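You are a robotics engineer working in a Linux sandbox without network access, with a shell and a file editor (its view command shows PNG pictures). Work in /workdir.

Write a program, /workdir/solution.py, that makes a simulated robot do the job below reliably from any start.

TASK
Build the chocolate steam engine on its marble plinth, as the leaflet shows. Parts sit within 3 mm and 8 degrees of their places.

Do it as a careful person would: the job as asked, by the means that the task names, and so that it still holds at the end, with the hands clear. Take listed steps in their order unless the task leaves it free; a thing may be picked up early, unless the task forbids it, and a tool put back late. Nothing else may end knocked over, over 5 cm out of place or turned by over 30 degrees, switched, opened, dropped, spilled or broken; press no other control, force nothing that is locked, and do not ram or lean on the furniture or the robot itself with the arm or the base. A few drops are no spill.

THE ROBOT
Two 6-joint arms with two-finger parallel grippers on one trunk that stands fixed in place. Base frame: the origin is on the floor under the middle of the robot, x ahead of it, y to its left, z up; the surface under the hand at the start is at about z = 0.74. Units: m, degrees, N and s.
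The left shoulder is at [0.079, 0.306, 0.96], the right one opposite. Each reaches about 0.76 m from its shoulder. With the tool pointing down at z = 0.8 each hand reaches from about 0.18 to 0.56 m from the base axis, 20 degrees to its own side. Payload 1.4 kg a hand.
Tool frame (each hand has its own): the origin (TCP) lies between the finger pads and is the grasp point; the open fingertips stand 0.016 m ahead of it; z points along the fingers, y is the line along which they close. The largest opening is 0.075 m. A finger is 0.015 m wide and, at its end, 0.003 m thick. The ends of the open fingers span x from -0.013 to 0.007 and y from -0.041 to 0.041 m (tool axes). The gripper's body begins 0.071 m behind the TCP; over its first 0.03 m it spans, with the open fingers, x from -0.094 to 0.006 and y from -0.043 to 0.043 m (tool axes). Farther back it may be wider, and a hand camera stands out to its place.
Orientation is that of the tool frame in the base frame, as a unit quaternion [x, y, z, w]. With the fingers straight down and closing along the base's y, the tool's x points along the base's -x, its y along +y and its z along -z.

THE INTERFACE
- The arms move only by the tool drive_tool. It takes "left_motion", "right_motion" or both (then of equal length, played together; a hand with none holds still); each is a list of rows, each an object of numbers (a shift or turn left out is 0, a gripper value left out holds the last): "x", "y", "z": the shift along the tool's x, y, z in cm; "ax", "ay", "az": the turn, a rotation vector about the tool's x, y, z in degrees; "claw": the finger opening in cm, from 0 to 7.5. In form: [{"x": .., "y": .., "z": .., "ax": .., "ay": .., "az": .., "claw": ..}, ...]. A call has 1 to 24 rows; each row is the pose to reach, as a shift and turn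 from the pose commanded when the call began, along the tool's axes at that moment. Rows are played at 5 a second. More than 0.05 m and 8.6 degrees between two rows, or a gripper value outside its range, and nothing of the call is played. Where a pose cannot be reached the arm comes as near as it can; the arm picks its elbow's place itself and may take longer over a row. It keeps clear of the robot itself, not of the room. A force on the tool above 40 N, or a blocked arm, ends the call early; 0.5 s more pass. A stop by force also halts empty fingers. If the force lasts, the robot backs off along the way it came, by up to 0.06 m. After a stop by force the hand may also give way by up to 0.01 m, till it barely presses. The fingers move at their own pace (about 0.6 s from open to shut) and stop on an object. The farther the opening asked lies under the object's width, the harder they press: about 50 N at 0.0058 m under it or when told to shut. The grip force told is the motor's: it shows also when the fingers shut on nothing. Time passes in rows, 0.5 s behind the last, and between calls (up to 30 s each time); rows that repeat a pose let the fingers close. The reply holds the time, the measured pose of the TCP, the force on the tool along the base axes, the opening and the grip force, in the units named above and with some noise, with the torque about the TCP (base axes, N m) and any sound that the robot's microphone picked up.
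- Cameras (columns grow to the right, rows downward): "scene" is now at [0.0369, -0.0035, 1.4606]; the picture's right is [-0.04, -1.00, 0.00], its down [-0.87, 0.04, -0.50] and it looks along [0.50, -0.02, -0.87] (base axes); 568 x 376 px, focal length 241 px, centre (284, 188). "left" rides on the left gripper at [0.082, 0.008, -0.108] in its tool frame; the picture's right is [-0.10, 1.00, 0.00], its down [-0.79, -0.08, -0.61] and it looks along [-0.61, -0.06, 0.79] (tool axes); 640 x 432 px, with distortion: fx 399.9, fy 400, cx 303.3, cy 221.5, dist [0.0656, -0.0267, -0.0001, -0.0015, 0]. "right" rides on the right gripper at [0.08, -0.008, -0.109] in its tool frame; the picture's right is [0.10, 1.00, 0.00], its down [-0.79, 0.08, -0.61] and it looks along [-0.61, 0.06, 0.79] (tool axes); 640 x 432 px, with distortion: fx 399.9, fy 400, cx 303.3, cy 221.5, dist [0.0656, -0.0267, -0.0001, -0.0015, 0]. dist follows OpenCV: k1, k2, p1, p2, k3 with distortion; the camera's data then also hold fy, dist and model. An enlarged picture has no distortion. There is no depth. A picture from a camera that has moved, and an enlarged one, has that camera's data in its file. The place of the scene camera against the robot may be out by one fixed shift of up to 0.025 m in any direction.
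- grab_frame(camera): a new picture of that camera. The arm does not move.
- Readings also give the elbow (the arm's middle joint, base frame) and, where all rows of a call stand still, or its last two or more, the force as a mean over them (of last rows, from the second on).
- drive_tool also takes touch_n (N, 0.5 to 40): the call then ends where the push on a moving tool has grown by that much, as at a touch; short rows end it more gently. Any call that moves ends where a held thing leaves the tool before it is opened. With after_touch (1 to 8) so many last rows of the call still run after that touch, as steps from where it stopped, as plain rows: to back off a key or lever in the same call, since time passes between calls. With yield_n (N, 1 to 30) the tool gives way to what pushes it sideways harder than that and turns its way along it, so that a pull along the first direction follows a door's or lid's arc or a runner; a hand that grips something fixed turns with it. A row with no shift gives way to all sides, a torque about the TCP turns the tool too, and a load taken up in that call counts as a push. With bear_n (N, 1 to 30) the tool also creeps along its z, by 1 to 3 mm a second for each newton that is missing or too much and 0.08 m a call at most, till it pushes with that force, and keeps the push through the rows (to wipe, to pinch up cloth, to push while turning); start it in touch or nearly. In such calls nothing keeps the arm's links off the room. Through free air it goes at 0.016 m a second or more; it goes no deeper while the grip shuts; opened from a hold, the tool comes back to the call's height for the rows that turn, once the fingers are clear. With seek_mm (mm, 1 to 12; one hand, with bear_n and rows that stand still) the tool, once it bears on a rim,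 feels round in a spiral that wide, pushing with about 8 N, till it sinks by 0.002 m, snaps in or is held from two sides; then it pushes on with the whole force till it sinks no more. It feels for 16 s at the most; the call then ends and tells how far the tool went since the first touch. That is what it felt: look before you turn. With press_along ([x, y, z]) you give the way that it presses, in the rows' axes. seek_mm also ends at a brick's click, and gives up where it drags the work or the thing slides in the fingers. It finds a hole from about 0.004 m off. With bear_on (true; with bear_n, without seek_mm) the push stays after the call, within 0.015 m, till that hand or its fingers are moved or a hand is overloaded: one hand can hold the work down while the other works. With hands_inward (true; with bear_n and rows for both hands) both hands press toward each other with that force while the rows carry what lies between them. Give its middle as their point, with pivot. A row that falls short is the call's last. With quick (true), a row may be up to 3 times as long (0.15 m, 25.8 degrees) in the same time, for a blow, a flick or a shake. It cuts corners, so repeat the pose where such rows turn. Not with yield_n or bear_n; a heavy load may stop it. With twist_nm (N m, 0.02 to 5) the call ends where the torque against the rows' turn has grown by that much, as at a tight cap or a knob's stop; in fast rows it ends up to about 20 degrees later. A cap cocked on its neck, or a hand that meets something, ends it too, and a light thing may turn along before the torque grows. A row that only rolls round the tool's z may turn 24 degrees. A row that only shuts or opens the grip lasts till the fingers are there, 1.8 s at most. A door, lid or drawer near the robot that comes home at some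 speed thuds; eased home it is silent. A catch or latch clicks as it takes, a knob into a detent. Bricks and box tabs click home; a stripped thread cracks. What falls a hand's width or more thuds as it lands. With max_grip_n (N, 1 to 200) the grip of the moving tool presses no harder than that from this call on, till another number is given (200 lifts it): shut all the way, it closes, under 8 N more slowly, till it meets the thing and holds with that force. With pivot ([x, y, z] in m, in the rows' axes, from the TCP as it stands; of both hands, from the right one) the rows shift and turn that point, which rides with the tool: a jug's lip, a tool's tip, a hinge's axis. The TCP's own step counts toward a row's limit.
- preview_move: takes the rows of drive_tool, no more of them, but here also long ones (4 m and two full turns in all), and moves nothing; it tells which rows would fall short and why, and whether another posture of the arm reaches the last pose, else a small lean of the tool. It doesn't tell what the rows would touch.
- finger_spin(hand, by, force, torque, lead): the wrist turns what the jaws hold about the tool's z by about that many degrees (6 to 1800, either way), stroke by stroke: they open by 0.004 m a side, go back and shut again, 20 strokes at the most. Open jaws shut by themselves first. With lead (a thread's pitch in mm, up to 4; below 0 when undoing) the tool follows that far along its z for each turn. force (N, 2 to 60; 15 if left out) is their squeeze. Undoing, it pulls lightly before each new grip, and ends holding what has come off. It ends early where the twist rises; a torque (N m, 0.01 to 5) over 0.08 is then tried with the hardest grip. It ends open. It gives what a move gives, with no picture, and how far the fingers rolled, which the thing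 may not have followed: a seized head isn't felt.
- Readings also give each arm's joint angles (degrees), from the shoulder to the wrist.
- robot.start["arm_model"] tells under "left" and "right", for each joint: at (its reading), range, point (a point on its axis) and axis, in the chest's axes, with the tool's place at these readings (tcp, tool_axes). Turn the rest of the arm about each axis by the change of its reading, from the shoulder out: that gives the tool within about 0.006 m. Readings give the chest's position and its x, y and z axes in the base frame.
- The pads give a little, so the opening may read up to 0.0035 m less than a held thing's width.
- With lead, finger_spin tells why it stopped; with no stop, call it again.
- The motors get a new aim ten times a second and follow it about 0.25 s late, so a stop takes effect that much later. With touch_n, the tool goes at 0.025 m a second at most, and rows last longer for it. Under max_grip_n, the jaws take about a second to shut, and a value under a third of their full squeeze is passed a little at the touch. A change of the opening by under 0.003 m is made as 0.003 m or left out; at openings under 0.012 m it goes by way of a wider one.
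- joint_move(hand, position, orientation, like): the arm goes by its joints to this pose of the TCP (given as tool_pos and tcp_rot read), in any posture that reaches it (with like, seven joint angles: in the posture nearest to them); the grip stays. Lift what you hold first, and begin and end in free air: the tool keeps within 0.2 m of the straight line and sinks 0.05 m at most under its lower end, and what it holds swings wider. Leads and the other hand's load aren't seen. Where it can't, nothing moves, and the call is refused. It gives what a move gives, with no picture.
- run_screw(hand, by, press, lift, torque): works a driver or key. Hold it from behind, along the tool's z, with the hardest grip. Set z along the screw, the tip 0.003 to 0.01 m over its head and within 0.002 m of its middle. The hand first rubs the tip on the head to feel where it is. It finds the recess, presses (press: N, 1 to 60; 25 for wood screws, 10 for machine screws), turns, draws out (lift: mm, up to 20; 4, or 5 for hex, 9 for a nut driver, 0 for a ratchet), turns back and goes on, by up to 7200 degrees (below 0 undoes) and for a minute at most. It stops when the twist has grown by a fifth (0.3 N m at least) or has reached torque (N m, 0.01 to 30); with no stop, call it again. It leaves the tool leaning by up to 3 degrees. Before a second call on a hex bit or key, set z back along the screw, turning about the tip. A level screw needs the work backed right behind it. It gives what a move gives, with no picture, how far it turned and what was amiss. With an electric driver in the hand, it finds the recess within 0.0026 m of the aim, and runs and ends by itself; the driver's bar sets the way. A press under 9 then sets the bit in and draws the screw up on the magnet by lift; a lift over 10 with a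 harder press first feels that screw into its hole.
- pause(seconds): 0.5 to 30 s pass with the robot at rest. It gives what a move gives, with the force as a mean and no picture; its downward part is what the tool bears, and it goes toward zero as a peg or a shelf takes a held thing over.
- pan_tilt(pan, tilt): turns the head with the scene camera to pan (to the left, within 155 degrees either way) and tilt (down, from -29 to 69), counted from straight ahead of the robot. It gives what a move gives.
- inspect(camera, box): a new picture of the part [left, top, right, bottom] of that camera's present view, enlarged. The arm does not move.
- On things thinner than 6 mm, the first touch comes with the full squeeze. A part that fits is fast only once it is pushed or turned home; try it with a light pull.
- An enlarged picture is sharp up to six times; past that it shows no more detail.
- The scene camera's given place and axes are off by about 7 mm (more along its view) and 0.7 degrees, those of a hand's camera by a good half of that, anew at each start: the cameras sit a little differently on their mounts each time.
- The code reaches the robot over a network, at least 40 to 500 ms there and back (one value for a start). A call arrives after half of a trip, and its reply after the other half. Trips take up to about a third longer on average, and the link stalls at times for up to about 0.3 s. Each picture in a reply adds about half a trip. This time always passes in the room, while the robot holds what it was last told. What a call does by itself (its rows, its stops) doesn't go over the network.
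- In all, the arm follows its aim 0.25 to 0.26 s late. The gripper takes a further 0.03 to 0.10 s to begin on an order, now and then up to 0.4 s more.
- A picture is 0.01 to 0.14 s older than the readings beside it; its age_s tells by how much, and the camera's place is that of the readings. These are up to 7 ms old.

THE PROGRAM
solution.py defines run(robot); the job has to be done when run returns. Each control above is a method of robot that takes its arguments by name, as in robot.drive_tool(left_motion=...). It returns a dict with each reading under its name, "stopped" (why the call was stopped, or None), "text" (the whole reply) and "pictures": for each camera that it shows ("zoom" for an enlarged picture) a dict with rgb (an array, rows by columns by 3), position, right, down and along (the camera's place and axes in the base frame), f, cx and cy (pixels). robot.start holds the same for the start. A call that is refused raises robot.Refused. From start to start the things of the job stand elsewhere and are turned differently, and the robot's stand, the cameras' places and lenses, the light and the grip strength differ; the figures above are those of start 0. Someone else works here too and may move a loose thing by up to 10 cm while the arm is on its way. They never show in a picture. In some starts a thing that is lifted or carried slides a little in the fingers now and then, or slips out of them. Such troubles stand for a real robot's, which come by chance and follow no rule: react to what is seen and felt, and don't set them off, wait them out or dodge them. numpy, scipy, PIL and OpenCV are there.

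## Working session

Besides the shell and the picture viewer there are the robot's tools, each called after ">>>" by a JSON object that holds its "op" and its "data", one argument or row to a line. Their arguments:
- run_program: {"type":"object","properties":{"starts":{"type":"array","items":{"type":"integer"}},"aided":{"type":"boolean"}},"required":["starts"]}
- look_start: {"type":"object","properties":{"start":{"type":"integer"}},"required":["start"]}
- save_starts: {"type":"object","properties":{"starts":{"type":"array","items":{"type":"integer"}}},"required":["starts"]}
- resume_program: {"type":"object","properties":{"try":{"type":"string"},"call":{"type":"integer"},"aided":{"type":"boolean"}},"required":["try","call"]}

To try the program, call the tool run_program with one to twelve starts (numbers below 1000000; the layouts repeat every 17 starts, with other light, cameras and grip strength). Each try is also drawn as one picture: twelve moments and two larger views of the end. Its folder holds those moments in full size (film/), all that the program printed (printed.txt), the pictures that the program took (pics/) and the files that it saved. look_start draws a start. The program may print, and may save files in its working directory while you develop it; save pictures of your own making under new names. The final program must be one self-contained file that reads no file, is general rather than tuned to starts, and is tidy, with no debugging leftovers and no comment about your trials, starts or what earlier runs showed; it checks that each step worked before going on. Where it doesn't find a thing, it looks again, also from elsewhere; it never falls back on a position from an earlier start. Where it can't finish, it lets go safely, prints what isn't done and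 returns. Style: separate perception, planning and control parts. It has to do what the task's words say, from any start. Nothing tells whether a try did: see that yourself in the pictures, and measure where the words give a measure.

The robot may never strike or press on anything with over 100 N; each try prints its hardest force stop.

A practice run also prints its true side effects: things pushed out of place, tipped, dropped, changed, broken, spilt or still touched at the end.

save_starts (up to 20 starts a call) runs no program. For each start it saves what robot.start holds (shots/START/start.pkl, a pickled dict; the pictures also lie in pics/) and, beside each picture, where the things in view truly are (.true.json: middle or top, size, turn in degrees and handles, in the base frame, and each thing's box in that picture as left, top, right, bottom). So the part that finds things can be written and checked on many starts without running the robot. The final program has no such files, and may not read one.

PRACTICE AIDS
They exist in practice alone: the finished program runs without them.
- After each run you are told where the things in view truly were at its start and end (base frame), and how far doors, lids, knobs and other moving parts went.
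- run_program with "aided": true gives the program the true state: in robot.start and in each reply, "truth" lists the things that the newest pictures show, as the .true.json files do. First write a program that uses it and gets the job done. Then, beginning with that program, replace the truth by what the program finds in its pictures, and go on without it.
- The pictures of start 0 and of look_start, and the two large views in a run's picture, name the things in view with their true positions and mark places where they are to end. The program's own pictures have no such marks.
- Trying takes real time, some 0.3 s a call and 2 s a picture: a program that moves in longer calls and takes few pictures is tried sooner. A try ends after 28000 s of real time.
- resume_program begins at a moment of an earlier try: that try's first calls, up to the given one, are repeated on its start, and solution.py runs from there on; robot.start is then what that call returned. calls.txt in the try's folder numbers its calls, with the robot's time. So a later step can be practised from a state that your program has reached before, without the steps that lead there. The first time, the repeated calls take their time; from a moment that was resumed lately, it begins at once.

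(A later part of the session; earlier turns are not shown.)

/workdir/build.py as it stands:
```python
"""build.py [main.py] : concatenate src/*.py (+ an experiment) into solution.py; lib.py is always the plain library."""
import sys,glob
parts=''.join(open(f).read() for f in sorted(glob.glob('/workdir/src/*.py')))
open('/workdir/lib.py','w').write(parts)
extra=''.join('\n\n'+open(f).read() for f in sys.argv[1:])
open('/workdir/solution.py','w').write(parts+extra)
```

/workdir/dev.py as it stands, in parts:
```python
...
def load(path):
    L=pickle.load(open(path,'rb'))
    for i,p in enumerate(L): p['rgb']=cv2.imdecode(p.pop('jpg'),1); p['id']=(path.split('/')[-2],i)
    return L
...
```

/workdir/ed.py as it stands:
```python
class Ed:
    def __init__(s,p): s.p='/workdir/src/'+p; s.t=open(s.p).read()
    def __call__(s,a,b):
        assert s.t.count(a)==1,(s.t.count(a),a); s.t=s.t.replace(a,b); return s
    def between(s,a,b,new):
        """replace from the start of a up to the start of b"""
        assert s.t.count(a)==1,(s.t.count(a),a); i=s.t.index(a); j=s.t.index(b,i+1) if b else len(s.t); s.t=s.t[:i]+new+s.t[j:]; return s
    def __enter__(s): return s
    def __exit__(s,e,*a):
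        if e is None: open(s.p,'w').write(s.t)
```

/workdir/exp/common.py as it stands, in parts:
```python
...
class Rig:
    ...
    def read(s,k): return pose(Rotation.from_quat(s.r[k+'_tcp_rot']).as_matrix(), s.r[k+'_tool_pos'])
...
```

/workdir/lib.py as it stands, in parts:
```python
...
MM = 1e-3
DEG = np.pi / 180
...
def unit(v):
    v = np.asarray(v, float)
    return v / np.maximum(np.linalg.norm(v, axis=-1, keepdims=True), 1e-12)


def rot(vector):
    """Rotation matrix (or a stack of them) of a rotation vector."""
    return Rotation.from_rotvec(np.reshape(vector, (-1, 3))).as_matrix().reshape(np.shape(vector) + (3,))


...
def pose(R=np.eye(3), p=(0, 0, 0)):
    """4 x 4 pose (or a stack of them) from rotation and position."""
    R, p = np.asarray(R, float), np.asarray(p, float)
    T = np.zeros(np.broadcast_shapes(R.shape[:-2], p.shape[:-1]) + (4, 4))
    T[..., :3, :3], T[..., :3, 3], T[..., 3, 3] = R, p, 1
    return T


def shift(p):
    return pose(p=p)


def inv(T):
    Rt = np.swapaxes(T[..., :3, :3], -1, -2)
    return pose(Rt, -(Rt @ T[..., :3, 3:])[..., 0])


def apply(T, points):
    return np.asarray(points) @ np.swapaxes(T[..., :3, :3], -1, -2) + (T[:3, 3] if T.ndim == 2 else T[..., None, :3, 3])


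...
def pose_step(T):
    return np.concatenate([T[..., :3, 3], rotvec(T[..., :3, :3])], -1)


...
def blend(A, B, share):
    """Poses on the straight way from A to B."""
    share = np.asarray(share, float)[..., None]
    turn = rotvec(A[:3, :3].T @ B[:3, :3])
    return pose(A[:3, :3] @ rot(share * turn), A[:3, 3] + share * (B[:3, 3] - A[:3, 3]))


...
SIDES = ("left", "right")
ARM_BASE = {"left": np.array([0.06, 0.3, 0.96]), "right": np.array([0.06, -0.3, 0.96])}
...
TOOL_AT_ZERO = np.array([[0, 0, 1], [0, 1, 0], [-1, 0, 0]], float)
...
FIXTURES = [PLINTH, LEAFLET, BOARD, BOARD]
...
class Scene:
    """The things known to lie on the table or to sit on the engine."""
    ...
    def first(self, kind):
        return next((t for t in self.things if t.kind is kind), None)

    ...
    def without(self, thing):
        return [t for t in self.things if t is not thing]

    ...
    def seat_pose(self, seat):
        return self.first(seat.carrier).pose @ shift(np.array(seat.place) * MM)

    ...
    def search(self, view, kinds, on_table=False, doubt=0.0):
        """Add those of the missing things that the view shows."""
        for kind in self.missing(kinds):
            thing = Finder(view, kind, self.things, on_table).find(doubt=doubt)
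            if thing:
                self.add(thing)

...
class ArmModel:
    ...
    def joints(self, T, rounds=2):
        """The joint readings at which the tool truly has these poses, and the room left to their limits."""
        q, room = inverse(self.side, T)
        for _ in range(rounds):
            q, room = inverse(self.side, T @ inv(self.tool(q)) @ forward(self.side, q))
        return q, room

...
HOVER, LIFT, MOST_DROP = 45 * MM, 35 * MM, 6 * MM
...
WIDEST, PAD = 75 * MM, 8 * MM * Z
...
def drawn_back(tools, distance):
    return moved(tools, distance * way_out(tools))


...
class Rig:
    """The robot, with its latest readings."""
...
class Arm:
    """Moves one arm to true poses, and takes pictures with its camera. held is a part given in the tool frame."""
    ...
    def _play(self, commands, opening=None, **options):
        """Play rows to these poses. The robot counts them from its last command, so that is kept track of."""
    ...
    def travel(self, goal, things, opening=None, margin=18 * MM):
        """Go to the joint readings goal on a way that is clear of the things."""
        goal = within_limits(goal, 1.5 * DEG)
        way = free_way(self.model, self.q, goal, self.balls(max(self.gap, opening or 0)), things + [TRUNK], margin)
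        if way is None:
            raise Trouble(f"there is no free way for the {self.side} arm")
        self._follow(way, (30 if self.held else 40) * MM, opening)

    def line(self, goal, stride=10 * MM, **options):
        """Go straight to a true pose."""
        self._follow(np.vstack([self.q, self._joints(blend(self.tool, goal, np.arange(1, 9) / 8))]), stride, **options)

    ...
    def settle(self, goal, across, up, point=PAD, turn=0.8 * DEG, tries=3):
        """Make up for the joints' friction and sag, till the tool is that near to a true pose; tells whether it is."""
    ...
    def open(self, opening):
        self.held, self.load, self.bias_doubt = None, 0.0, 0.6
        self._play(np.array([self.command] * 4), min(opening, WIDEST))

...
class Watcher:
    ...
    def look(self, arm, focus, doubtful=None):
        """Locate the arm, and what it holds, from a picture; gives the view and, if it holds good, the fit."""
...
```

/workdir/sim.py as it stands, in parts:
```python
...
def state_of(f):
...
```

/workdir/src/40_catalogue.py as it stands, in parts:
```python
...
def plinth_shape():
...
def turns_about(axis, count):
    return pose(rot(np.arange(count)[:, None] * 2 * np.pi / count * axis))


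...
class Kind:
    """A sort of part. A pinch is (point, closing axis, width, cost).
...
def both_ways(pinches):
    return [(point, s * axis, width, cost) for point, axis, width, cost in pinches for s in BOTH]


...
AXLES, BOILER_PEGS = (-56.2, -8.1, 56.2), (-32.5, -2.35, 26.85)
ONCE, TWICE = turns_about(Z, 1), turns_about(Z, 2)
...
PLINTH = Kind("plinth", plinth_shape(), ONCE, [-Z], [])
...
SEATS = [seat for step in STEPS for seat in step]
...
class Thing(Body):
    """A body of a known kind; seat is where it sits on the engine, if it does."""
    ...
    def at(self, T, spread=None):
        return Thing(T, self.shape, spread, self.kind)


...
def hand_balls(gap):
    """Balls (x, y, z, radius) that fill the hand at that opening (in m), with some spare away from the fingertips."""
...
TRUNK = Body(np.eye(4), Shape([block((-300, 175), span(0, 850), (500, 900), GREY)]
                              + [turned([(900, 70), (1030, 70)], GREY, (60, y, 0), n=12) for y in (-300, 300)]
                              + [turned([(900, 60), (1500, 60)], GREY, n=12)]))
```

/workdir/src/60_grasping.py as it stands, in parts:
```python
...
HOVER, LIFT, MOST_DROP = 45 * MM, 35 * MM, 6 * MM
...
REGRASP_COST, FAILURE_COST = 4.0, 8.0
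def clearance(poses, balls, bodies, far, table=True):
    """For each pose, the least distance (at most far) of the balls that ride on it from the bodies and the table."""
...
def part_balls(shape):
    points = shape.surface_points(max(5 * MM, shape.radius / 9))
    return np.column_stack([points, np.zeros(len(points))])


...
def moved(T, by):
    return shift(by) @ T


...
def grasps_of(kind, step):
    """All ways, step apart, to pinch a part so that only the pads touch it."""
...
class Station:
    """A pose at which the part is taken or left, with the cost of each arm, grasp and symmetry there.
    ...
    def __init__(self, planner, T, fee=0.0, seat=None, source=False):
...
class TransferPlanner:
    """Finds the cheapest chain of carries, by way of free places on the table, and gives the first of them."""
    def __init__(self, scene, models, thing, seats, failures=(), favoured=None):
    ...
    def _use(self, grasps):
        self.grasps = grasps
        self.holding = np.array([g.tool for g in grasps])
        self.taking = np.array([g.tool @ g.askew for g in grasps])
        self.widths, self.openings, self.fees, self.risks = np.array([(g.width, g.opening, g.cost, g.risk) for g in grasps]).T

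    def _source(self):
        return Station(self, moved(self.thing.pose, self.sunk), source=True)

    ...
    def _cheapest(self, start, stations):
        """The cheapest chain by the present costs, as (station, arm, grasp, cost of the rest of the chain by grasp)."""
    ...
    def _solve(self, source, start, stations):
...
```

>>> {"op": "run_program", "data": {
  "starts": [28,9]
}}

```text
start 28: the program ran to its end; ended at 118 s after 62 calls; force stops 0; side effects: none; picture: runs/018_start28/film.png
truly, at the start (base frame, m): marble track plinth middle [0.399, 0.14, 0.774], turned -121.0 degrees; chocolate wheelset middle [0.309, 0.476, 0.757], turned -120.0 degrees; chocolate wheelset middle [0.631, 0.397, 0.763], turned 81.0 degrees; chocolate wheelset middle [0.633, 0.227, 0.757], turned 157.0 degrees; chocolate footplate middle [0.533, 0.436, 0.755], turned -91.0 degrees; chocolate boiler middle [0.688, 0.514, 0.772], turned 157.0 degrees; chocolate funnel middle [0.47, -0.151, 0.764], turned -169.0 degrees; steam dome middle [0.503, -0.27, 0.757], turned 38.0 degrees; sand dome middle [0.335, -0.13, 0.748], turned -164.0 degrees; chocolate lamp middle [0.345, -0.054, 0.75], turned 158.0 degrees; chocolate cab middle [0.54, -0.129, 0.774], turned -102.0 degrees; cab roof middle [0.708, 0.361, 0.749], turned -166.0 degrees; coal bunker middle [0.406, -0.198, 0.758], turned -88.0 degrees; coal truffle middle [0.382, -0.079, 0.749], turned 83.0 degrees; coal truffle middle [0.585, 0.042, 0.752], turned 55.0 degrees; parts board middle [0.53, -0.145, 0.743], turned -90.0 degrees
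truly, at the end (base frame, m): marble track plinth middle [0.399, 0.14, 0.774], turned -121.0 degrees; chocolate wheelset middle [0.309, 0.476, 0.757], turned -120.0 degrees; chocolate wheelset middle [0.631, 0.397, 0.763], turned 81.0 degrees; chocolate wheelset middle [0.633, 0.227, 0.757], turned 157.0 degrees; chocolate footplate middle [0.533, 0.436, 0.755], turned -91.0 degrees; chocolate boiler middle [0.688, 0.514, 0.772], turned 157.0 degrees; chocolate funnel middle [0.47, -0.151, 0.764], turned -169.0 degrees; steam dome middle [0.503, -0.27, 0.757], turned 38.0 degrees; sand dome middle [0.335, -0.13, 0.748], turned -164.0 degrees; chocolate lamp middle [0.345, -0.054, 0.75], turned 158.0 degrees; chocolate cab middle [0.54, -0.129, 0.774], turned -102.0 degrees; cab roof middle [0.708, 0.361, 0.749], turned -166.0 degrees; coal bunker middle [0.406, -0.198, 0.758], turned -88.0 degrees; coal truffle middle [0.382, -0.079, 0.749], turned 83.0 degrees; coal truffle middle [0.585, 0.042, 0.752], turned 55.0 degrees; parts board middle [0.533, 0.432, 0.745], turned -91.0 degrees
0 miss [-0.4  0.2  1. ] cmd [-1.3 -0.  -1.7]
   p@1.1[ 0.  0. -0.] p@2.6[ 0.  0. -0.] p@6.2[-0.1  0.  -0.1] same@7.3[-0.1  0.  -0.1] close@9.9[-1.4 -0.6 -2.2] p@10.9[-1.4 -0.6 -2.2] open@12.5[-1.5 -0.4 -2.2] close@15.1[-1.5 -0.3 -2.2]
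1 miss [-0.6  0.7  0. ] cmd [0.5 1.4 3.2]
   p@1.0[0. 0. 0.] p@2.6[0.  0.  0.1] p@6.1[0.1 0.  0.1] same@7.3[0.1 0.  0.2] close@9.6[ 0.  -0.1  2.3] p@10.7[ 0.  -0.1  2.3] open@12.2[1.  0.1 1.9] close@14.8[-0.5 -0.1  1.1]
2 miss [-0.  -0.9  0.3] cmd [-0.  -0.   1.7]
   p@1.0[0. 0. 0.] p@2.6[0. 0. 0.] p@6.1[0.  0.1 0. ] same@7.3[0.  0.1 0. ] close@9.8[0.1 0.1 0.4] p@10.9[0.2 0.1 0.4] open@12.4[0.2 0.4 0.4] close@14.8[0.1 0.5 0.4]
3 miss [ 0.4 -0.5  0.3] cmd [ 0.4 -0.3 -0.8]
   p@1.0[ 0.   0.  -0.1] p@2.6[ 0.   0.  -0.1] p@6.1[-0.1  0.1 -0.2] same@7.3[-0.1 -0.  -0.3] close@9.6[ 0.2  0.1 -0.4] p@10.7[ 0.2  0.1 -0.5] open@12.2[ 0.2 -0.2 -0.5] close@14.6[ 0.4  0.1 -0.9]
4 miss [-0.2 -0.4 -0.3] cmd [1.4 0.2 1. ]
   p@1.0[0. 0. 0.] p@2.6[0. 0. 0.] p@6.1[0. 0. 0.] same@7.3[0. 0. 0.] close@9.6[0.8 0.1 1.3] p@10.7[0.8 0.1 1.3] open@12.3[ 0.8 -0.1  1.2] close@14.8[0.7 0.2 1.1]

start 9: the program ran to its end; ended at 130 s after 59 calls; force stops 0; side effects: none; picture: runs/018_start9/film.png
truly, at the start (base frame, m): marble track plinth middle [0.393, 0.166, 0.774], turned 6.0 degrees; chocolate wheelset middle [0.737, 0.466, 0.757], turned 117.0 degrees; chocolate wheelset middle [0.422, 0.483, 0.763], turned -5.0 degrees; chocolate wheelset middle [0.404, 0.321, 0.76], turned -90.0 degrees; chocolate footplate middle [0.534, 0.437, 0.755], turned -83.0 degrees; chocolate boiler middle [0.581, 0.136, 0.768], turned 93.0 degrees; chocolate funnel middle [0.47, -0.275, 0.764], turned 60.0 degrees; steam dome middle [0.728, -0.137, 0.751], turned 49.0 degrees; sand dome middle [0.372, -0.216, 0.751], turned 23.0 degrees; chocolate lamp middle [0.451, -0.027, 0.75], turned -164.0 degrees; chocolate cab middle [0.472, 0.04, 0.768], turned 39.0 degrees; cab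 roof middle [0.638, 0.452, 0.755], turned -78.0 degrees; coal bunker middle [0.453, -0.123, 0.758], turned -175.0 degrees; coal truffle middle [0.552, -0.005, 0.752], turned 85.0 degrees; coal truffle middle [0.442, -0.344, 0.758], turned -95.0 degrees; parts board middle [0.505, -0.244, 0.743], turned -91.0 degrees
truly, at the end (base frame, m): marble track plinth middle [0.393, 0.166, 0.774], turned 6.0 degrees; chocolate wheelset middle [0.737, 0.466, 0.757], turned 117.0 degrees; chocolate wheelset middle [0.422, 0.483, 0.763], turned -5.0 degrees; chocolate wheelset middle [0.404, 0.321, 0.76], turned -90.0 degrees; chocolate footplate middle [0.534, 0.437, 0.755], turned -83.0 degrees; chocolate boiler middle [0.581, 0.136, 0.768], turned 93.0 degrees; chocolate funnel middle [0.47, -0.275, 0.764], turned 60.0 degrees; steam dome middle [0.728, -0.137, 0.751], turned 49.0 degrees; sand dome middle [0.372, -0.216, 0.751], turned 23.0 degrees; chocolate lamp middle [0.451, -0.027, 0.75], turned -164.0 degrees; chocolate cab middle [0.472, 0.04, 0.768], turned 39.0 degrees; cab roof middle [0.638, 0.452, 0.755], turned -78.0 degrees; coal bunker middle [0.453, -0.123, 0.758], turned -175.0 degrees; coal truffle middle [0.552, -0.005, 0.752], turned 85.0 degrees; coal truffle middle [0.442, -0.344, 0.758], turned -95.0 degrees; parts board middle [0.535, 0.433, 0.745], turned -83.0 degrees
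0 miss [-0.6  0.  -0.7] cmd [-1.   0.9 -0.9]
   p@1.3[0. 0. 0.] p@3.2[0. 0. 0.] p@7.0[-0.1  0.1  0. ] same@8.4[-0.1  0.1 -0.1] close@11.1[-0.7  0.1 -1.9] p@12.4[-0.5 -0.4 -1.8] open@14.2[-0.8 -0.1 -1.8] close@17.1[-0.7  0.2 -0.9]
1 miss [ 0.6 -0.4 -0.1] cmd [-0.4  0.6 -4. ]
   p@1.3[0. 0. 0.] p@3.1[-0.1  0.  -0.1] p@7.0[-0.2  0.1 -0.3] same@8.4[-0.2  0.1 -0.3] close@11.3[-0.1 -0.1 -2.8] p@12.6[-0.1  0.  -2.8] open@14.4[-0.   0.3 -2.8] close@17.0[-0.2  0.3 -3.2]
2 miss [-0.4 -0.2  0.2] cmd [ 0.   1.4 -2.9]
   p@1.3[ 0.1 -0.2  0.3] p@3.2[ 0.1 -0.2  0.3] p@7.0[ 0.2 -0.2  0.3] same@8.4[ 0.2 -0.2  0.3] close@11.3[ 0.9 -0.1 -0.6] p@12.6[ 0.9 -0.1 -0.6] open@14.5[ 0.7  0.2 -1. ] close@17.5[ 0.6  0.2 -1. ]
3 miss [ 0.1 -0.2 -0.4] cmd [-0.7 -0.2 -3.7]
   p@1.3[-0.1  0.  -0.1] p@3.2[-0.1  0.  -0.1] p@7.0[-0.2 -0.  -0.3] same@8.5[-0.2 -0.  -0.3] close@11.1[-0.9 -0.1 -3. ] p@12.4[-0.9 -0.1 -3. ] open@14.2[-0.9 -0.4 -3. ] close@16.9[-0.7 -0.2 -3. ]
4 miss [ 0.9  0.1 -0.3] cmd [ 1.5  0.5 -1.7]
   p@1.4[ 0.1  0.  -0. ] p@3.2[ 0.1  0.  -0. ] p@7.0[0.2 0.  0. ] same@8.4[0.2 0.  0.1] close@11.1[1.9 0.  1.2] p@12.4[1.9 0.  1.1] open@14.2[ 1.2 -0.2 -0.9] close@17.0[ 1.3 -0.2 -0.8]
```

```bash
cd /workdir && cat > tmp/t.py <<'E'
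from rec import *
import re
rows=[]
for d in sorted(glob.glob('runs/017_start*'))+sorted(glob.glob('runs/016_start*')):
    L=open(d+'/log.txt').read().split('\n'); R={}
    with open(d+'/looks.pkl','rb') as f:
        while True:
            try: r=pickle.load(f); R[r['n']]=r
            except EOFError: break
    for i,l in enumerate(L):
        m=re.search(r'CLOSE gap (\S+) F (\S+) moved \[(.*)\]',l)
        if not m or i+2>=len(L): continue
        k=re.search(r'look(\d+).*held',L[i+2])
        if not k or 'line' not in L[i+1]: continue
        n=int(k[1]); r=R[n]
        if not r.get('held0') or not R.get(n+1,{}).get('held'): continue
        a,b=r['held0'][1],R[n+1]['held'][1]
        p=apply(inv(a),PAD); corr=(apply(b,p)-PAD)*1e3
        rows.append([*map(float,m[3].split()),*corr,float(m[1])])
A=np.array(rows); print(len(A))
for j in (0,2): 
    s=np.abs(A[:,3+j])<6
    print('xyz'[j],'slope',np.polyfit(A[s,j],A[s,3+j],1),'sd',A[s,3+j].std(),(A[s,3+j]-A[s,j]).std(),(A[s,3+j]-.5*A[s,j]).std())
big=A[np.abs(A[:,2])>2.4]; print(big[:,[0,3,2,5,6]].round(1))
E
python3 -c "exec(open('tmp/t.py').read())"
```

```text
189
x slope [-0.21 -0.13] sd 0.828069668086999 1.3982378758648843 1.0469774687997397
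z slope [-0.54  0.44] sd 1.4907348207139315 2.6019744666061615 1.9874450183355235
[[-0.4 -1.1  2.6 -0.5 50.2]
 [ 0.3 -0.2  3.1 -0.1 52.7]
 [-2.1 -0.5 -2.5  3.8 47.5]
 [ 2.5 -0.1  2.5 -0.3 47.8]
 [-0.3 -0.5  3.7  0.1 47.8]
 [ 0.3  0.6 -2.6 -0.6 15.4]
 [-1.5  0.1 -3.   0.  47.8]
 [ 3.4  0.1  4.5  1.2 17.8]
 [ 0.3 -0.4  2.7  2.6 50.4]
 [-1.2  1.  -2.5  2.4 47.8]
 [ 1.4 -0.5 -3.8  2.2 22.2]
 [-3.5  2.2 -3.4  4.9 50.6]
 [ 1.3 -1.4  3.1 -3.4 52.8]
 [ 0.3  0.1 -3.9  4.  15.4]
 [ 2.1 -0.3 -3.6  4.5 17.9]
 [ 1.4 -1.9  5.2 -5.8 40.1]
 [-0.8  1.1  2.6 -1.7 50.3]
 [ 1.2 -0.5  2.9 -4.2 22.1]
 [-1.2  0.7  3.8 -3.2 40.8]
 [ 0.4 -0.9 -5.2  5.  14.8]]
```

```bash
cd /workdir && cat > exp/creep.py <<'E'
import pickle
np.set_printoptions(precision=1,suppress=True,linewidth=200)
def run(robot):
    rig=Rig(robot); rng=np.random.default_rng(1); out=[]
    for side in SIDES:
      arm=Arm(rig,side)
      for k in range(9):
        tilt=(0,30,50,20,45,10,55,35,25)[k]*DEG; r=(.35,.5,.62,.45,.58,.3,.66,.55,.4)[k]
        T=pose(rot((np.pi/2-tilt)*Y)@rot(rng.uniform(-1.3,1.3)*X)@TOOL_AT_ZERO,[.06+r,ARM_BASE[side][1]+rng.uniform(-.1,.1),.88])
        arm.travel(arm.model.joints(drawn_back(T,HOVER))[0],[],30*MM)
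        arm.line(drawn_back(T,27*MM)); arm.settle(drawn_back(T,27*MM),2*MM,2*MM); arm.line(T); arm.settle(T,1*MM,1*MM)
        P=arm.tool; c=(arm.command-arm.reading)[:3,3]*1e3; b=arm.bias[:3]*1e3
        arm._play(np.array([arm.reading]*3)); m1=(arm.tool-P)[:3,3]*1e3
        arm._play(np.array([arm.command]*2),20*MM,max_grip_n=10); m2=(arm.tool-P)[:3,3]*1e3
        arm._play(np.array([arm.command]*2),0,max_grip_n=10); m3=(arm.tool-P)[:3,3]*1e3
        out.append(np.r_[c,b,m1,m2,m3])
    pickle.dump(np.array(out),open('out.pkl','wb'))
E
python3 build.py exp/creep.py
```

```text
(no output)
```

>>> {"op": "run_program", "data": {
  "starts": [28,9,26,12]
}}

```text
start 28: the program ran to its end; ended at 212 s after 125 calls; force stops 0; side effects: none; picture: runs/019_start28/film.png
truly, at the start (base frame, m): marble track plinth middle [0.399, 0.14, 0.774], turned -121.0 degrees; chocolate wheelset middle [0.309, 0.476, 0.757], turned -120.0 degrees; chocolate wheelset middle [0.631, 0.397, 0.763], turned 81.0 degrees; chocolate wheelset middle [0.633, 0.227, 0.757], turned 157.0 degrees; chocolate footplate middle [0.533, 0.436, 0.755], turned -91.0 degrees; chocolate boiler middle [0.688, 0.514, 0.772], turned 157.0 degrees; chocolate funnel middle [0.47, -0.151, 0.764], turned -169.0 degrees; steam dome middle [0.503, -0.27, 0.757], turned 38.0 degrees; sand dome middle [0.335, -0.13, 0.748], turned -164.0 degrees; chocolate lamp middle [0.345, -0.054, 0.75], turned 158.0 degrees; chocolate cab middle [0.54, -0.129, 0.774], turned -102.0 degrees; cab roof middle [0.708, 0.361, 0.749], turned -166.0 degrees; coal bunker middle [0.406, -0.198, 0.758], turned -88.0 degrees; coal truffle middle [0.382, -0.079, 0.749], turned 83.0 degrees; coal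 truffle middle [0.585, 0.042, 0.752], turned 55.0 degrees; parts board middle [0.53, -0.145, 0.743], turned -90.0 degrees
truly, at the end (base frame, m): marble track plinth middle [0.399, 0.14, 0.774], turned -121.0 degrees; chocolate wheelset middle [0.309, 0.476, 0.757], turned -120.0 degrees; chocolate wheelset middle [0.631, 0.397, 0.763], turned 81.0 degrees; chocolate wheelset middle [0.633, 0.227, 0.757], turned 157.0 degrees; chocolate footplate middle [0.533, 0.436, 0.755], turned -91.0 degrees; chocolate boiler middle [0.688, 0.514, 0.772], turned 157.0 degrees; chocolate funnel middle [0.47, -0.151, 0.764], turned -169.0 degrees; steam dome middle [0.503, -0.27, 0.757], turned 38.0 degrees; sand dome middle [0.335, -0.13, 0.748], turned -164.0 degrees; chocolate cab middle [0.54, -0.129, 0.774], turned -102.0 degrees; cab roof middle [0.708, 0.361, 0.749], turned -166.0 degrees; coal bunker middle [0.406, -0.198, 0.758], turned -88.0 degrees; coal truffle middle [0.382, -0.079, 0.749], turned 83.0 degrees; coal truffle middle [0.585, 0.042, 0.752], turned 55.0 degrees; parts board middle [0.53, -0.145, 0.743], turned -90.0 degrees; parts board middle [0.533, 0.432, 0.745], turned -91.0 degrees

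start 9: the program ran to its end; ended at 234 s after 117 calls; force stops 0; side effects: none; picture: runs/019_start9/film.png
truly, at the start (base frame, m): marble track plinth middle [0.393, 0.166, 0.774], turned 6.0 degrees; chocolate wheelset middle [0.737, 0.466, 0.757], turned 117.0 degrees; chocolate wheelset middle [0.422, 0.483, 0.763], turned -5.0 degrees; chocolate wheelset middle [0.404, 0.321, 0.76], turned -90.0 degrees; chocolate footplate middle [0.534, 0.437, 0.755], turned -83.0 degrees; chocolate boiler middle [0.581, 0.136, 0.768], turned 93.0 degrees; chocolate funnel middle [0.47, -0.275, 0.764], turned 60.0 degrees; steam dome middle [0.728, -0.137, 0.751], turned 49.0 degrees; sand dome middle [0.372, -0.216, 0.751], turned 23.0 degrees; chocolate lamp middle [0.451, -0.027, 0.75], turned -164.0 degrees; chocolate cab middle [0.472, 0.04, 0.768], turned 39.0 degrees; cab roof middle [0.638, 0.452, 0.755], turned -78.0 degrees; coal bunker middle [0.453, -0.123, 0.758], turned -175.0 degrees; coal truffle middle [0.552, -0.005, 0.752], turned 85.0 degrees; coal truffle middle [0.442, -0.344, 0.758], turned -95.0 degrees; parts board middle [0.505, -0.244, 0.743], turned -91.0 degrees
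truly, at the end (base frame, m): marble track plinth middle [0.393, 0.166, 0.774], turned 6.0 degrees; chocolate wheelset middle [0.737, 0.466, 0.757], turned 117.0 degrees; chocolate wheelset middle [0.422, 0.483, 0.763], turned -5.0 degrees; chocolate wheelset middle [0.404, 0.321, 0.76], turned -90.0 degrees; chocolate footplate middle [0.534, 0.437, 0.755], turned -83.0 degrees; chocolate boiler middle [0.581, 0.136, 0.768], turned 93.0 degrees; chocolate funnel middle [0.47, -0.275, 0.764], turned 60.0 degrees; steam dome middle [0.728, -0.137, 0.751], turned 49.0 degrees; sand dome middle [0.372, -0.216, 0.751], turned 23.0 degrees; chocolate lamp middle [0.451, -0.027, 0.75], turned -164.0 degrees; chocolate cab middle [0.472, 0.04, 0.768], turned 39.0 degrees; cab roof middle [0.638, 0.452, 0.755], turned -78.0 degrees; coal bunker middle [0.453, -0.123, 0.758], turned -175.0 degrees; coal truffle middle [0.552, -0.005, 0.752], turned 85.0 degrees; coal truffle middle [0.442, -0.344, 0.758], turned -95.0 degrees; parts board middle [0.505, -0.244, 0.743], turned -91.0 degrees

start 26: the program ran to its end; ended at 224 s after 120 calls; force stops 0; side effects: none; picture: runs/019_start26/film.png
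truly, at the start (base frame, m): marble track plinth middle [0.393, 0.166, 0.774], turned 6.0 degrees; chocolate wheelset middle [0.737, 0.466, 0.757], turned 117.0 degrees; chocolate wheelset middle [0.422, 0.483, 0.763], turned -5.0 degrees; chocolate wheelset middle [0.404, 0.321, 0.76], turned -90.0 degrees; chocolate footplate middle [0.534, 0.437, 0.755], turned -83.0 degrees; chocolate boiler middle [0.581, 0.136, 0.768], turned 93.0 degrees; chocolate funnel middle [0.47, -0.275, 0.764], turned 60.0 degrees; steam dome middle [0.728, -0.137, 0.751], turned 49.0 degrees; sand dome middle [0.372, -0.216, 0.751], turned 23.0 degrees; chocolate lamp middle [0.451, -0.027, 0.75], turned -164.0 degrees; chocolate cab middle [0.472, 0.04, 0.768], turned 39.0 degrees; cab roof middle [0.638, 0.452, 0.755], turned -78.0 degrees; coal bunker middle [0.453, -0.123, 0.758], turned -175.0 degrees; coal truffle middle [0.552, -0.005, 0.752], turned 85.0 degrees; coal truffle middle [0.442, -0.344, 0.758], turned -95.0 degrees; parts board middle [0.505, -0.244, 0.743], turned -91.0 degrees
truly, at the end (base frame, m): marble track plinth middle [0.393, 0.166, 0.774], turned 6.0 degrees; chocolate wheelset middle [0.737, 0.466, 0.757], turned 117.0 degrees; chocolate wheelset middle [0.422, 0.483, 0.763], turned -5.0 degrees; chocolate wheelset middle [0.404, 0.321, 0.76], turned -90.0 degrees; chocolate footplate middle [0.534, 0.437, 0.755], turned -83.0 degrees; chocolate boiler middle [0.581, 0.136, 0.768], turned 93.0 degrees; chocolate funnel middle [0.47, -0.275, 0.764], turned 60.0 degrees; steam dome middle [0.728, -0.137, 0.751], turned 49.0 degrees; sand dome middle [0.372, -0.216, 0.751], turned 23.0 degrees; chocolate lamp middle [0.451, -0.027, 0.75], turned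 -164.0 degrees; chocolate cab middle [0.472, 0.04, 0.768], turned 39.0 degrees; cab roof middle [0.638, 0.452, 0.755], turned -78.0 degrees; coal bunker middle [0.453, -0.123, 0.758], turned -175.0 degrees; coal truffle middle [0.552, -0.005, 0.752], turned 85.0 degrees; coal truffle middle [0.442, -0.344, 0.758], turned -95.0 degrees; parts board middle [0.505, -0.244, 0.743], turned -91.0 degrees

start 12: the program ran to its end; ended at 234 s after 130 calls; force stops 0; side effects: none; picture: runs/019_start12/film.png
truly, at the start (base frame, m): marble track plinth middle [0.355, 0.141, 0.774], turned -96.0 degrees; chocolate wheelset middle [0.466, 0.627, 0.757], turned -146.0 degrees; chocolate wheelset middle [0.632, 0.316, 0.76], turned -151.0 degrees; chocolate wheelset middle [0.393, 0.577, 0.76], turned 94.0 degrees; chocolate footplate middle [0.662, 0.477, 0.755], turned 11.0 degrees; chocolate boiler middle [0.334, 0.351, 0.768], turned -122.0 degrees; chocolate funnel middle [0.525, -0.05, 0.764], turned -123.0 degrees; steam dome middle [0.403, -0.106, 0.757], turned -87.0 degrees; chocolate cab middle [0.511, 0.092, 0.768], turned 52.0 degrees; cab roof middle [0.608, 0.167, 0.749], turned 112.0 degrees; coal bunker middle [0.522, -0.284, 0.758], turned -89.0 degrees; coal truffle middle [0.643, -0.253, 0.752], turned -86.0 degrees; coal truffle middle [0.353, -0.269, 0.758], turned -37.0 degrees; parts board middle [0.53, 0.445, 0.745], turned -90.0 degrees; parts board middle [0.462, -0.185, 0.743], turned -88.0 degrees
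truly, at the end (base frame, m): marble track plinth middle [0.355, 0.141, 0.774], turned -96.0 degrees; chocolate wheelset middle [0.466, 0.627, 0.757], turned -146.0 degrees; chocolate wheelset middle [0.632, 0.316, 0.76], turned -151.0 degrees; chocolate wheelset middle [0.393, 0.577, 0.76], turned 94.0 degrees; chocolate footplate middle [0.662, 0.477, 0.755], turned 11.0 degrees; chocolate boiler middle [0.334, 0.351, 0.768], turned -122.0 degrees; chocolate funnel middle [0.525, -0.05, 0.764], turned -123.0 degrees; steam dome middle [0.403, -0.106, 0.757], turned -87.0 degrees; chocolate lamp middle [0.506, -0.204, 0.756], turned 0.0 degrees; chocolate cab middle [0.511, 0.092, 0.768], turned 52.0 degrees; cab roof middle [0.608, 0.167, 0.749], turned 112.0 degrees; coal bunker middle [0.522, -0.284, 0.758], turned -89.0 degrees; coal truffle middle [0.643, -0.253, 0.752], turned -86.0 degrees; coal truffle middle [0.353, -0.269, 0.758], turned -37.0 degrees; parts board middle [0.462, -0.185, 0.743], turned -88.0 degrees; parts board middle [0.53, 0.445, 0.745], turned -90.0 degrees
```

```bash
cd /workdir && python3 - <<'E'
import glob,pickle,numpy as np
np.set_printoptions(precision=2,suppress=True,linewidth=200)
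A=[]
for f in sorted(glob.glob('runs/019*/out.pkl')):
    a=pickle.load(open(f,'rb')); A.append(a); print(f,'z move L',a[:9,14].round(1),'R',a[9:,14].round(1))
A=np.vstack(A)
for n,s in (('cmd',0),('bias',3),('relax',6),('half',9),('shut',12)): print(n,'rms',np.sqrt((A[:,s:s+3]**2).mean(0)),'max',np.abs(A[:,s:s+3]).max(0))
for j in range(3):
    c,*_=np.linalg.lstsq(np.c_[A[:,j],A[:,3+j],np.ones(len(A))],A[:,12+j],rcond=None); print(j,c,(A[:,12+j]-np.c_[A[:,j],A[:,3+j],np.ones(len(A))]@c).std())
E
```

```text
runs/019_start12/out.pkl z move L [ 0.5 -0.   0.5  0.2  1.   0.  -0.9 -1.3 -0.8] R [-0.1 -1.   0.1  0.6 -1.5 -1.   1.9  0.   0.1]
runs/019_start26/out.pkl z move L [ 1.6  0.8  1.2  0.2 -0.1 -0.4 -0.3 -0.1  0.3] R [-0.2 -0.   1.5  0.4 -1.   0.1 -0.4 -0.2  0.5]
runs/019_start28/out.pkl z move L [-0.3  0.2  1.9  0.5 -3.5 -0.2 -0.6 -0.3 -0.8] R [-0.7 -0.2 -0.2  0.1 -0.6  0.3  0.3 -0.1 -0.3]
runs/019_start9/out.pkl z move L [-0.2  0.5  0.7 -0.4  1.6 -0.   0.4  0.3  0.2] R [ 0.   0.9  0.  -0.8 -0.3  0.1  0.1  0.   0.5]
cmd rms [0.97 0.87 2.3 ] max [2.44 2.3  4.  ]
bias rms [0.53 0.46 0.53] max [1.06 1.24 1.39]
relax rms [0.45 0.51 0.51] max [1.3 1.4 2.2]
half rms [0.64 0.54 0.87] max [2.5 1.5 3.4]
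shut rms [0.67 0.57 0.8 ] max [2.7 1.6 3.5]
0 [-0.24 -0.39  0.03] 0.5519085828329263
1 [-0.4  -0.19  0.02] 0.40127486565437426
2 [ 0.08 -0.14  0.15] 0.7888996314361234
```

```bash
cd /workdir && mkdir -p old && cp -r src old/src_c7 && python3 - <<'E'
exec(open('/workdir/ed.py').read())
with Ed('40_catalogue.py') as R:
    R('''    for x in (-32.3, 26):
        pieces +=''','''    for x in PILLARS:
        pieces +=''')
    R('AXLES, BOILER_PEGS = (-56.2, -8.1, 56.2), (-32.5, -2.35, 26.85)','AXLES, PILLARS, BOILER_PEGS = (-56.2, -8.1, 56.2), (-32.3, 26), (-32.5, -2.35, 26.85)')
    R('''PLINTH = Kind("plinth", plinth_shape(), ONCE, [-Z], [])''','''PLINTH = Kind("plinth", plinth_shape(), ONCE, [-Z], both_ways([((x, 0, 52), Y, 27.7, 0) for x in PILLARS]), 30)''')
with Ed('60_grasping.py') as R:
    R('''        self.final = seat is not None
''','')
    R('''    def __init__(self, scene, models, thing, seats, failures=(), favoured=None):''','''    def __init__(self, scene, models, thing, seats, failures=(), favoured=None, regrasps=0):''')
    R('''        self.failures, self.least_room = failures, -0.3 * MM
''','''        self.failures, self.regrasp_cost, self.least_room = failures, REGRASP_COST * (1 + regrasps), -0.3 * MM
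''')
    R('''    def _table_stations(self, rests):''','''    def _seat_stations(self):
        return [Station(self, moved(self.scene.seat_pose(seat), height * MM * Z), (height / 5) ** 2, seat)
                for seat in self.seats for height in (0, *seat.slides)]

    def _table_stations(self, rests):''')
    R('fees[region, k] + REGRASP_COST)','fees[region, k] + self.regrasp_cost)')
    R('''    def _cheapest(self, start, stations):''','''    def _cheapest(self, start, stations, direct):''')
    R('''        final = np.array([station.final for station in stations])''','''        final = np.array([direct or station.seat is not None for station in stations])''')
    R('''            if here.final:''','''            if final[k]:''')
    R('''    def _solve(self, source, start, stations):
        for _ in range(300):
            chain = self._cheapest(source.best if source else start, stations)
            if not np.isfinite(chain[0][4]):
''','''    def _solve(self, source, start, stations, direct=False, most=np.inf):
        """The first carry of the cheapest chain, which ends at a seat or, if direct, at any of the stations."""
        for _ in range(300):
            chain = self._cheapest(source.best if source else start, stations, direct)
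            if not chain[0][4] < most:
''')
    R('''            stations = [Station(self, moved(self.scene.seat_pose(seat), height * MM * Z), (height / 5) ** 2, seat)
                        for seat in self.seats for height in (0, *seat.slides)]
            stations += self._table_stations(np.concatenate(rests)) if rests else []
''','''            stations = self._seat_stations() + (self._table_stations(np.concatenate(rests)) if rests else [])
''')
    R('''            for station in stations:
                station.final = True
            return self._solve(None, start, stations)
        return min(plans, key=lambda p: p.cost, default=None)''','''            return self._solve(None, start, stations, direct=True)
        return min(plans, key=lambda p: p.cost, default=None)

    def seating_cost(self, most):
        """The cost, but no more than most, of putting the part into its seat with the best of all grasps."""
        self._use(grasps_of(self.kind, 15 * DEG))
        transfer = self._solve(None, np.zeros((len(SIDES), len(self.grasps))), self._seat_stations(), most=most)
        return transfer.cost if transfer else most

    def plan_slide(self, poses, fees):
        """The best way to take hold of the thing and slide it to one of these poses, or None."""
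        self._use(grasps_of(self.kind, 15 * DEG))
        return self._solve(self._source(), None, [Station(self, T, fee) for T, fee in zip(poses, fees)], direct=True)''')
with Ed('62_paths.py') as R:
    R('''def viewpoints(model''','''def way_down(tool, balls, obstacles, lowest, margin=7 * MM):
    """The sideways offset that leaves most room to come down to that far over a tool pose, and where it gets narrow."""
    heights = np.arange(lowest, LIFT + 50 * MM, 3 * MM)
    offsets = np.vstack([0 * X] + [reach * MM * turns_about(Z, 8)[:, :3, 0] for reach in (2, 4, 6)])
    lacking = margin - clearance(moved(tool, offsets[:, None] + heights[:, None] * Z), balls, obstacles, margin)
    best = (np.sum(lacking ** 2, 1) + 0.3 * np.sum(offsets ** 2, 1)).argmin()
    return offsets[best], max(heights[lacking[best] > 0.5 * MM], default=0) + 3 * MM


def hand_turns(heading, tilt, roll):
    """Orientations of a tool that leans by tilt from pointing down, toward that heading, and is rolled about itself."""
    return rot(heading * Z) @ rot((np.pi / 2 - tilt) * Y) @ rot(roll * X) @ TOOL_AT_ZERO


def viewpoints(model''')
    R('''    R = rot((outward + swing) * Z) @ rot((np.pi / 2 - tilt) * Y) @ rot(roll * X) @ TOOL_AT_ZERO
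''','''    R = hand_turns(outward + swing, tilt, roll)
''')
open('/workdir/src/64_sliding.py','w').write('''

# ======================================================================================
# Planning: sliding things to where the arms can work on them
# ======================================================================================

STROKE, FINGERTIP = 45 * MM, np.array([2, 0, 15]) * MM
SITE_SHIFT, SITE_TURN = 34 * MM, 21 * DEG
EASY_SEATING, HOPELESS_SEATING = 4.0, 25.0


def stays_clear(thing, goals, others):
    """For each goal, whether the thing can slide there without meeting the others."""
    ways = np.array([blend(thing.pose, goal, np.linspace(0.2, 1, 5)) for goal in goals])
    return clearance(moved(ways, 4 * MM * Z), part_balls(thing.shape), others, 4 * MM, False).min(1) > 3 * MM


def dragging_stroke(model, thing, others):
    """The tool pose at which the shut fingertips bear on a far part, and the shift that draws it in; None if none does."""
    outward = unit((thing.centre - ARM_BASE[model.side]) * (1, 1, 0))
    pulls = -STROKE * rot(np.array([0, 20, -20, 40, -40, 60, -60])[:, None] * DEG * Z) @ outward
    pull = pulls[stays_clear(thing, moved(thing.pose, pulls), others).argmax()]
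    beyond, tilt, roll = np.reshape(np.meshgrid(np.linspace(-0.8, 0.4, 13), np.arange(30, 81, 5) * DEG,
                                                np.arange(-90, 91, 30) * DEG), (3, -1, 1))
    spots = thing.centre + beyond * ((thing.corners - thing.centre) @ outward).max() * outward
    tools = pose(hand_turns(np.arctan2(outward[1], outward[0]), tilt, roll), spots) @ shift(-FINGERTIP)
    lifts, balls = np.arange(thing.shape.radius, -10 * MM, -1 * MM)[:, None] * Z, hand_balls(0)
    touches = clearance(moved(tools, lifts[:, None]), balls[balls[:, 2] > 0], [thing], 1 * MM, False) < 0
    tools = moved(tools, lifts[touches.argmax(0)])
    sweep = moved(tools, np.array([0 * Z, 15 * MM * Z, pull / 2, pull])[:, None])
    room = model.joints(sweep, 1)[1].min(0)
    clear = clearance(sweep, balls, others, 10 * MM).min(0)
    fine = touches.any(0) & (room > 1 * DEG) & (clear > 1 * MM) & (clearance(tools, balls, [thing], 1 * MM, False) > -1.5 * MM)
    worth = 3 * beyond[:, 0] - tilt[:, 0] + clear / (10 * MM) + np.minimum(room / (8 * DEG), 1)
    return (tools[np.where(fine, worth, -np.inf).argmax()], pull) if fine.any() else None


def awkwardness(scene, models, T, seats):
    """For each of these seats, how much harder than is easy it would be to fill with the plinth at that pose."""
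    site, costs = Scene(), []
    site.things = [t.at(T) if t.kind is PLINTH else t for t in scene.things if t.kind in FIXTURES]
    for seat in SEATS:
        part = Thing(site.seat_pose(seat), seat.kind.shape, None, seat.kind, seat)
        if seat in seats:
            costs.append(TransferPlanner(site, models, part, [seat]).seating_cost(HOPELESS_SEATING))
        site.things.append(part)
    return np.maximum(np.array(costs) - EASY_SEATING, 0)


def better_site(scene, models):
    """A slide of the bare plinth, by a little, that makes the engine much easier to build; None if there is none."""
    plinth = scene.first(PLINTH)
    present = awkwardness(scene, models, plinth.pose, SEATS)
    if present.sum() < 8:
        return None
    shifts = np.vstack([0 * X, SITE_SHIFT * turns_about(Z, 8)[2:7, :3, 0]])
    turns = pose(rot(np.array([0, -SITE_TURN, SITE_TURN])[:, None] * Z))
    poses = moved(plinth.pose @ turns, shifts[:, None]).reshape(-1, 4, 4)[1:]
    poses = poses[stays_clear(plinth, poses, scene.without(plinth) + [TRUNK])]
    worst = [SEATS[k] for k in np.argsort(-present)[:4]]
    poses = sorted(poses, key=lambda T: awkwardness(scene, models, T, worst).sum())[:4]
    fees = [awkwardness(scene, models, T, SEATS).sum() for T in poses]
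    transfer = TransferPlanner(scene, models, plinth, []).plan_slide(poses, fees) if poses else None
    return transfer if transfer and transfer.cost < present.sum() - 3 else None
''')
E
python3 build.py && cat > tmp/t.py <<'E'
from sim import *
np.set_printoptions(precision=0,suppress=True,linewidth=200)
for s in STARTS:
    sc,models=state_of(s); sc.things=[t for t in sc.things if not t.seat]; P=sc.first(PLINTH); t0=time.time()
    a=awkwardness(sc,models,P.pose,SEATS); t1=time.time(); tr=better_site(sc,models)
    print(s,a,round(a.sum()),f'{t1-t0:.0f}s {time.time()-t1:.0f}s',tr and (tr.side,round(tr.cost,1),(tr.goal-P.pose)[:2,3]*1e3,round(pose_step(inv(P.pose)@tr.goal)[5]/DEG),awkwardness(sc,models,tr.goal,SEATS)),flush=True)
E
(timeout 560 python3 -c "STARTS=[4,7,17,1,2,20,22,23,26];exec(open('tmp/t.py').read())" > tmp/o1 2>&1 & timeout 560 python3 -c "STARTS=[16,8,10,28,29,30,14,15];exec(open('tmp/t.py').read())" > tmp/o2 2>&1; wait); cat tmp/o1 tmp/o2
```

```text
4 [9. 9. 6. 3. 0. 0. 0. 1. 0. 0. 0. 0. 0. 0.] 29 5s 28s None
7 [ 0.  0.  0.  0.  0.  2.  0.  0.  0.  0.  0.  5. 21.  0.] 28 9s 125s ('left', 0.2, array([-34.,   0.]), 21, array([0., 0., 0., 0., 0., 0., 0., 0., 0., 0., 0., 0., 0., 0.]))
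17 [0. 0. 0. 0. 0. 0. 0. 0. 0. 0. 0. 0. 0. 0.] 0 8s 7s None
1 [0. 0. 0. 0. 0. 0. 0. 3. 0. 0. 0. 0. 0. 0.] 3 18s 15s None
2 [0. 0. 0. 0. 0. 0. 0. 0. 0. 0. 0. 0. 0. 0.] 0 10s 3s None
20 [0. 0. 0. 0. 0. 0. 0. 0. 0. 0. 0. 0. 0. 0.] 0 3s 3s None
22 [0. 0. 0. 0. 0. 0. 0. 0. 0. 0. 0. 0. 0. 0.] 0 3s 3s None
23 [0. 0. 0. 0. 0. 0. 0. 0. 0. 0. 0. 2. 2. 0.] 3 3s 3s None
26 [0. 0. 0. 0. 0. 0. 0. 0. 0. 0. 0. 0. 0. 0.] 0 3s 3s None
16 [ 0.  0.  0.  0.  0.  0.  0. 21.  0.  0.  0.  0.  0.  0.] 21 7s 61s ('left', 8.7, array([-34.,   0.]), -21, array([0., 0., 0., 0., 0., 0., 0., 8., 0., 0., 0., 0., 0., 0.]))
8 [0. 0. 0. 0. 0. 0. 0. 2. 0. 0. 0. 0. 0. 0.] 2 13s 15s None
10 [0. 0. 0. 0. 0. 0. 0. 0. 0. 0. 0. 0. 0. 0.] 0 9s 10s None
28 [0. 0. 0. 0. 0. 0. 0. 0. 0. 0. 0. 0. 0. 0.] 0 11s 11s None
29 [0. 0. 0. 0. 0. 0. 0. 0. 0. 0. 0. 0. 0. 0.] 0 14s 11s None
30 [0. 0. 0. 0. 0. 0. 0. 0. 0. 0. 0. 0. 0. 0.] 0 10s 12s None
14 [0. 0. 0. 0. 0. 0. 0. 0. 0. 0. 0. 0. 0. 0.] 0 10s 8s None
15 [0. 0. 0. 0. 0. 0. 0. 0. 0. 0. 0. 0. 0. 0.] 0 9s 8s None
```

```bash
cd /workdir && cat > tmp/t.py <<'E'
from sim import *
np.set_printoptions(precision=0,suppress=True,linewidth=200)
sc,models=state_of(s); sc.things=[t for t in sc.things if not t.seat]; P=plinth=sc.first(PLINTH)
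print(P.pose[:3,3]*1e3,np.arctan2(P.pose[1,0],P.pose[0,0])/DEG)
shifts = np.vstack([0 * X, SITE_SHIFT * turns_about(Z, 8)[2:7, :3, 0]])
turns = pose(rot(np.array([0, -SITE_TURN, SITE_TURN])[:, None] * Z))
poses = moved(plinth.pose @ turns, shifts[:, None]).reshape(-1, 4, 4)
for T in poses:
    block=[t.kind.name for t in sc.without(P) if not stays_clear(P,[T],[t])[0]]
    tr=TransferPlanner(sc, models, plinth, []).plan_slide([T],[0])
    print((T-P.pose)[:2,3]*1e3,round(pose_step(inv(P.pose)@T)[5]/DEG),block,awkwardness(sc,models,T,seats(SEATS)),tr and round(tr.cost,1),flush=True)
E
(timeout 560 python3 -c "s=4;seats=lambda S:S[:4];exec(open('tmp/t.py').read())" > tmp/o1 2>&1 & timeout 560 python3 -c "s=16;seats=lambda S:S[7:8];exec(open('tmp/t.py').read())" > tmp/o2 2>&1; wait); cat tmp/o1 tmp/o2
```

```text
[639.  93. 740.] 89.47413792939858
[0. 0.] 0 [] [9. 9. 6. 3.] None
[0. 0.] -21 [] [1. 8. 7. 3.] None
[0. 0.] 21 [] [9. 0. 0. 0.] None
[ 0. 34.] 0 [] [9. 9. 6. 3.] None
[ 0. 34.] -21 [] [1. 9. 6. 2.] None
[ 0. 34.] 21 [] [9. 0. 0. 0.] None
[-24.  24.] 0 ['wheelset'] [9. 9. 6. 1.] None
[-24.  24.] -21 ['wheelset'] [1. 3. 6. 1.] None
[-24.  24.] 21 ['wheelset', 'wheelset'] [0. 0. 0. 0.] None
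[-34.   0.] 0 ['wheelset'] [9. 4. 6. 1.] None
[-34.   0.] -21 ['wheelset'] [0. 1. 6. 1.] None
[-34.   0.] 21 ['wheelset'] [0. 0. 0. 0.] None
[-24. -24.] 0 ['wheelset'] [9. 9. 6. 3.] None
[-24. -24.] -21 [] [0. 1. 6. 1.] None
[-24. -24.] 21 ['wheelset'] [9. 0. 0. 0.] None
[  0. -34.] 0 [] [9. 9. 6. 3.] None
[  0. -34.] -21 ['board'] [1. 2. 7. 2.] None
[  0. -34.] 21 ['board', 'wheelset'] [9. 1. 0. 0.] None
[553.  32. 740.] 175.736367412442
[0. 0.] 0 ['wheelset'] [21.] 0.2
[0. 0.] -21 ['wheelset'] [9.] 0.2
[0. 0.] 21 ['wheelset'] [21.] 0.9
[ 0. 34.] 0 ['wheelset'] [21.] 0.2
[ 0. 34.] -21 ['board', 'wheelset'] [9.] 0.2
[ 0. 34.] 21 ['wheelset'] [21.] 0.2
[-24.  24.] 0 ['wheelset'] [21.] 0.2
[-24.  24.] -21 ['wheelset'] [8.] 0.2
[-24.  24.] 21 ['wheelset'] [21.] 0.2
[-34.   0.] 0 ['wheelset'] [21.] 0.2
[-34.   0.] -21 [] [8.] 0.2
[-34.   0.] 21 ['wheelset'] [3.] 0.2
[-24. -24.] 0 [] [21.] 0.2
[-24. -24.] -21 [] [9.] 0.2
[-24. -24.] 21 ['wheelset'] [5.] 0.3
[  0. -34.] 0 [] [21.] 0.9
[  0. -34.] -21 [] [9.] 0.9
[  0. -34.] 21 ['wheelset', 'truffle'] [21.] 0.9
```

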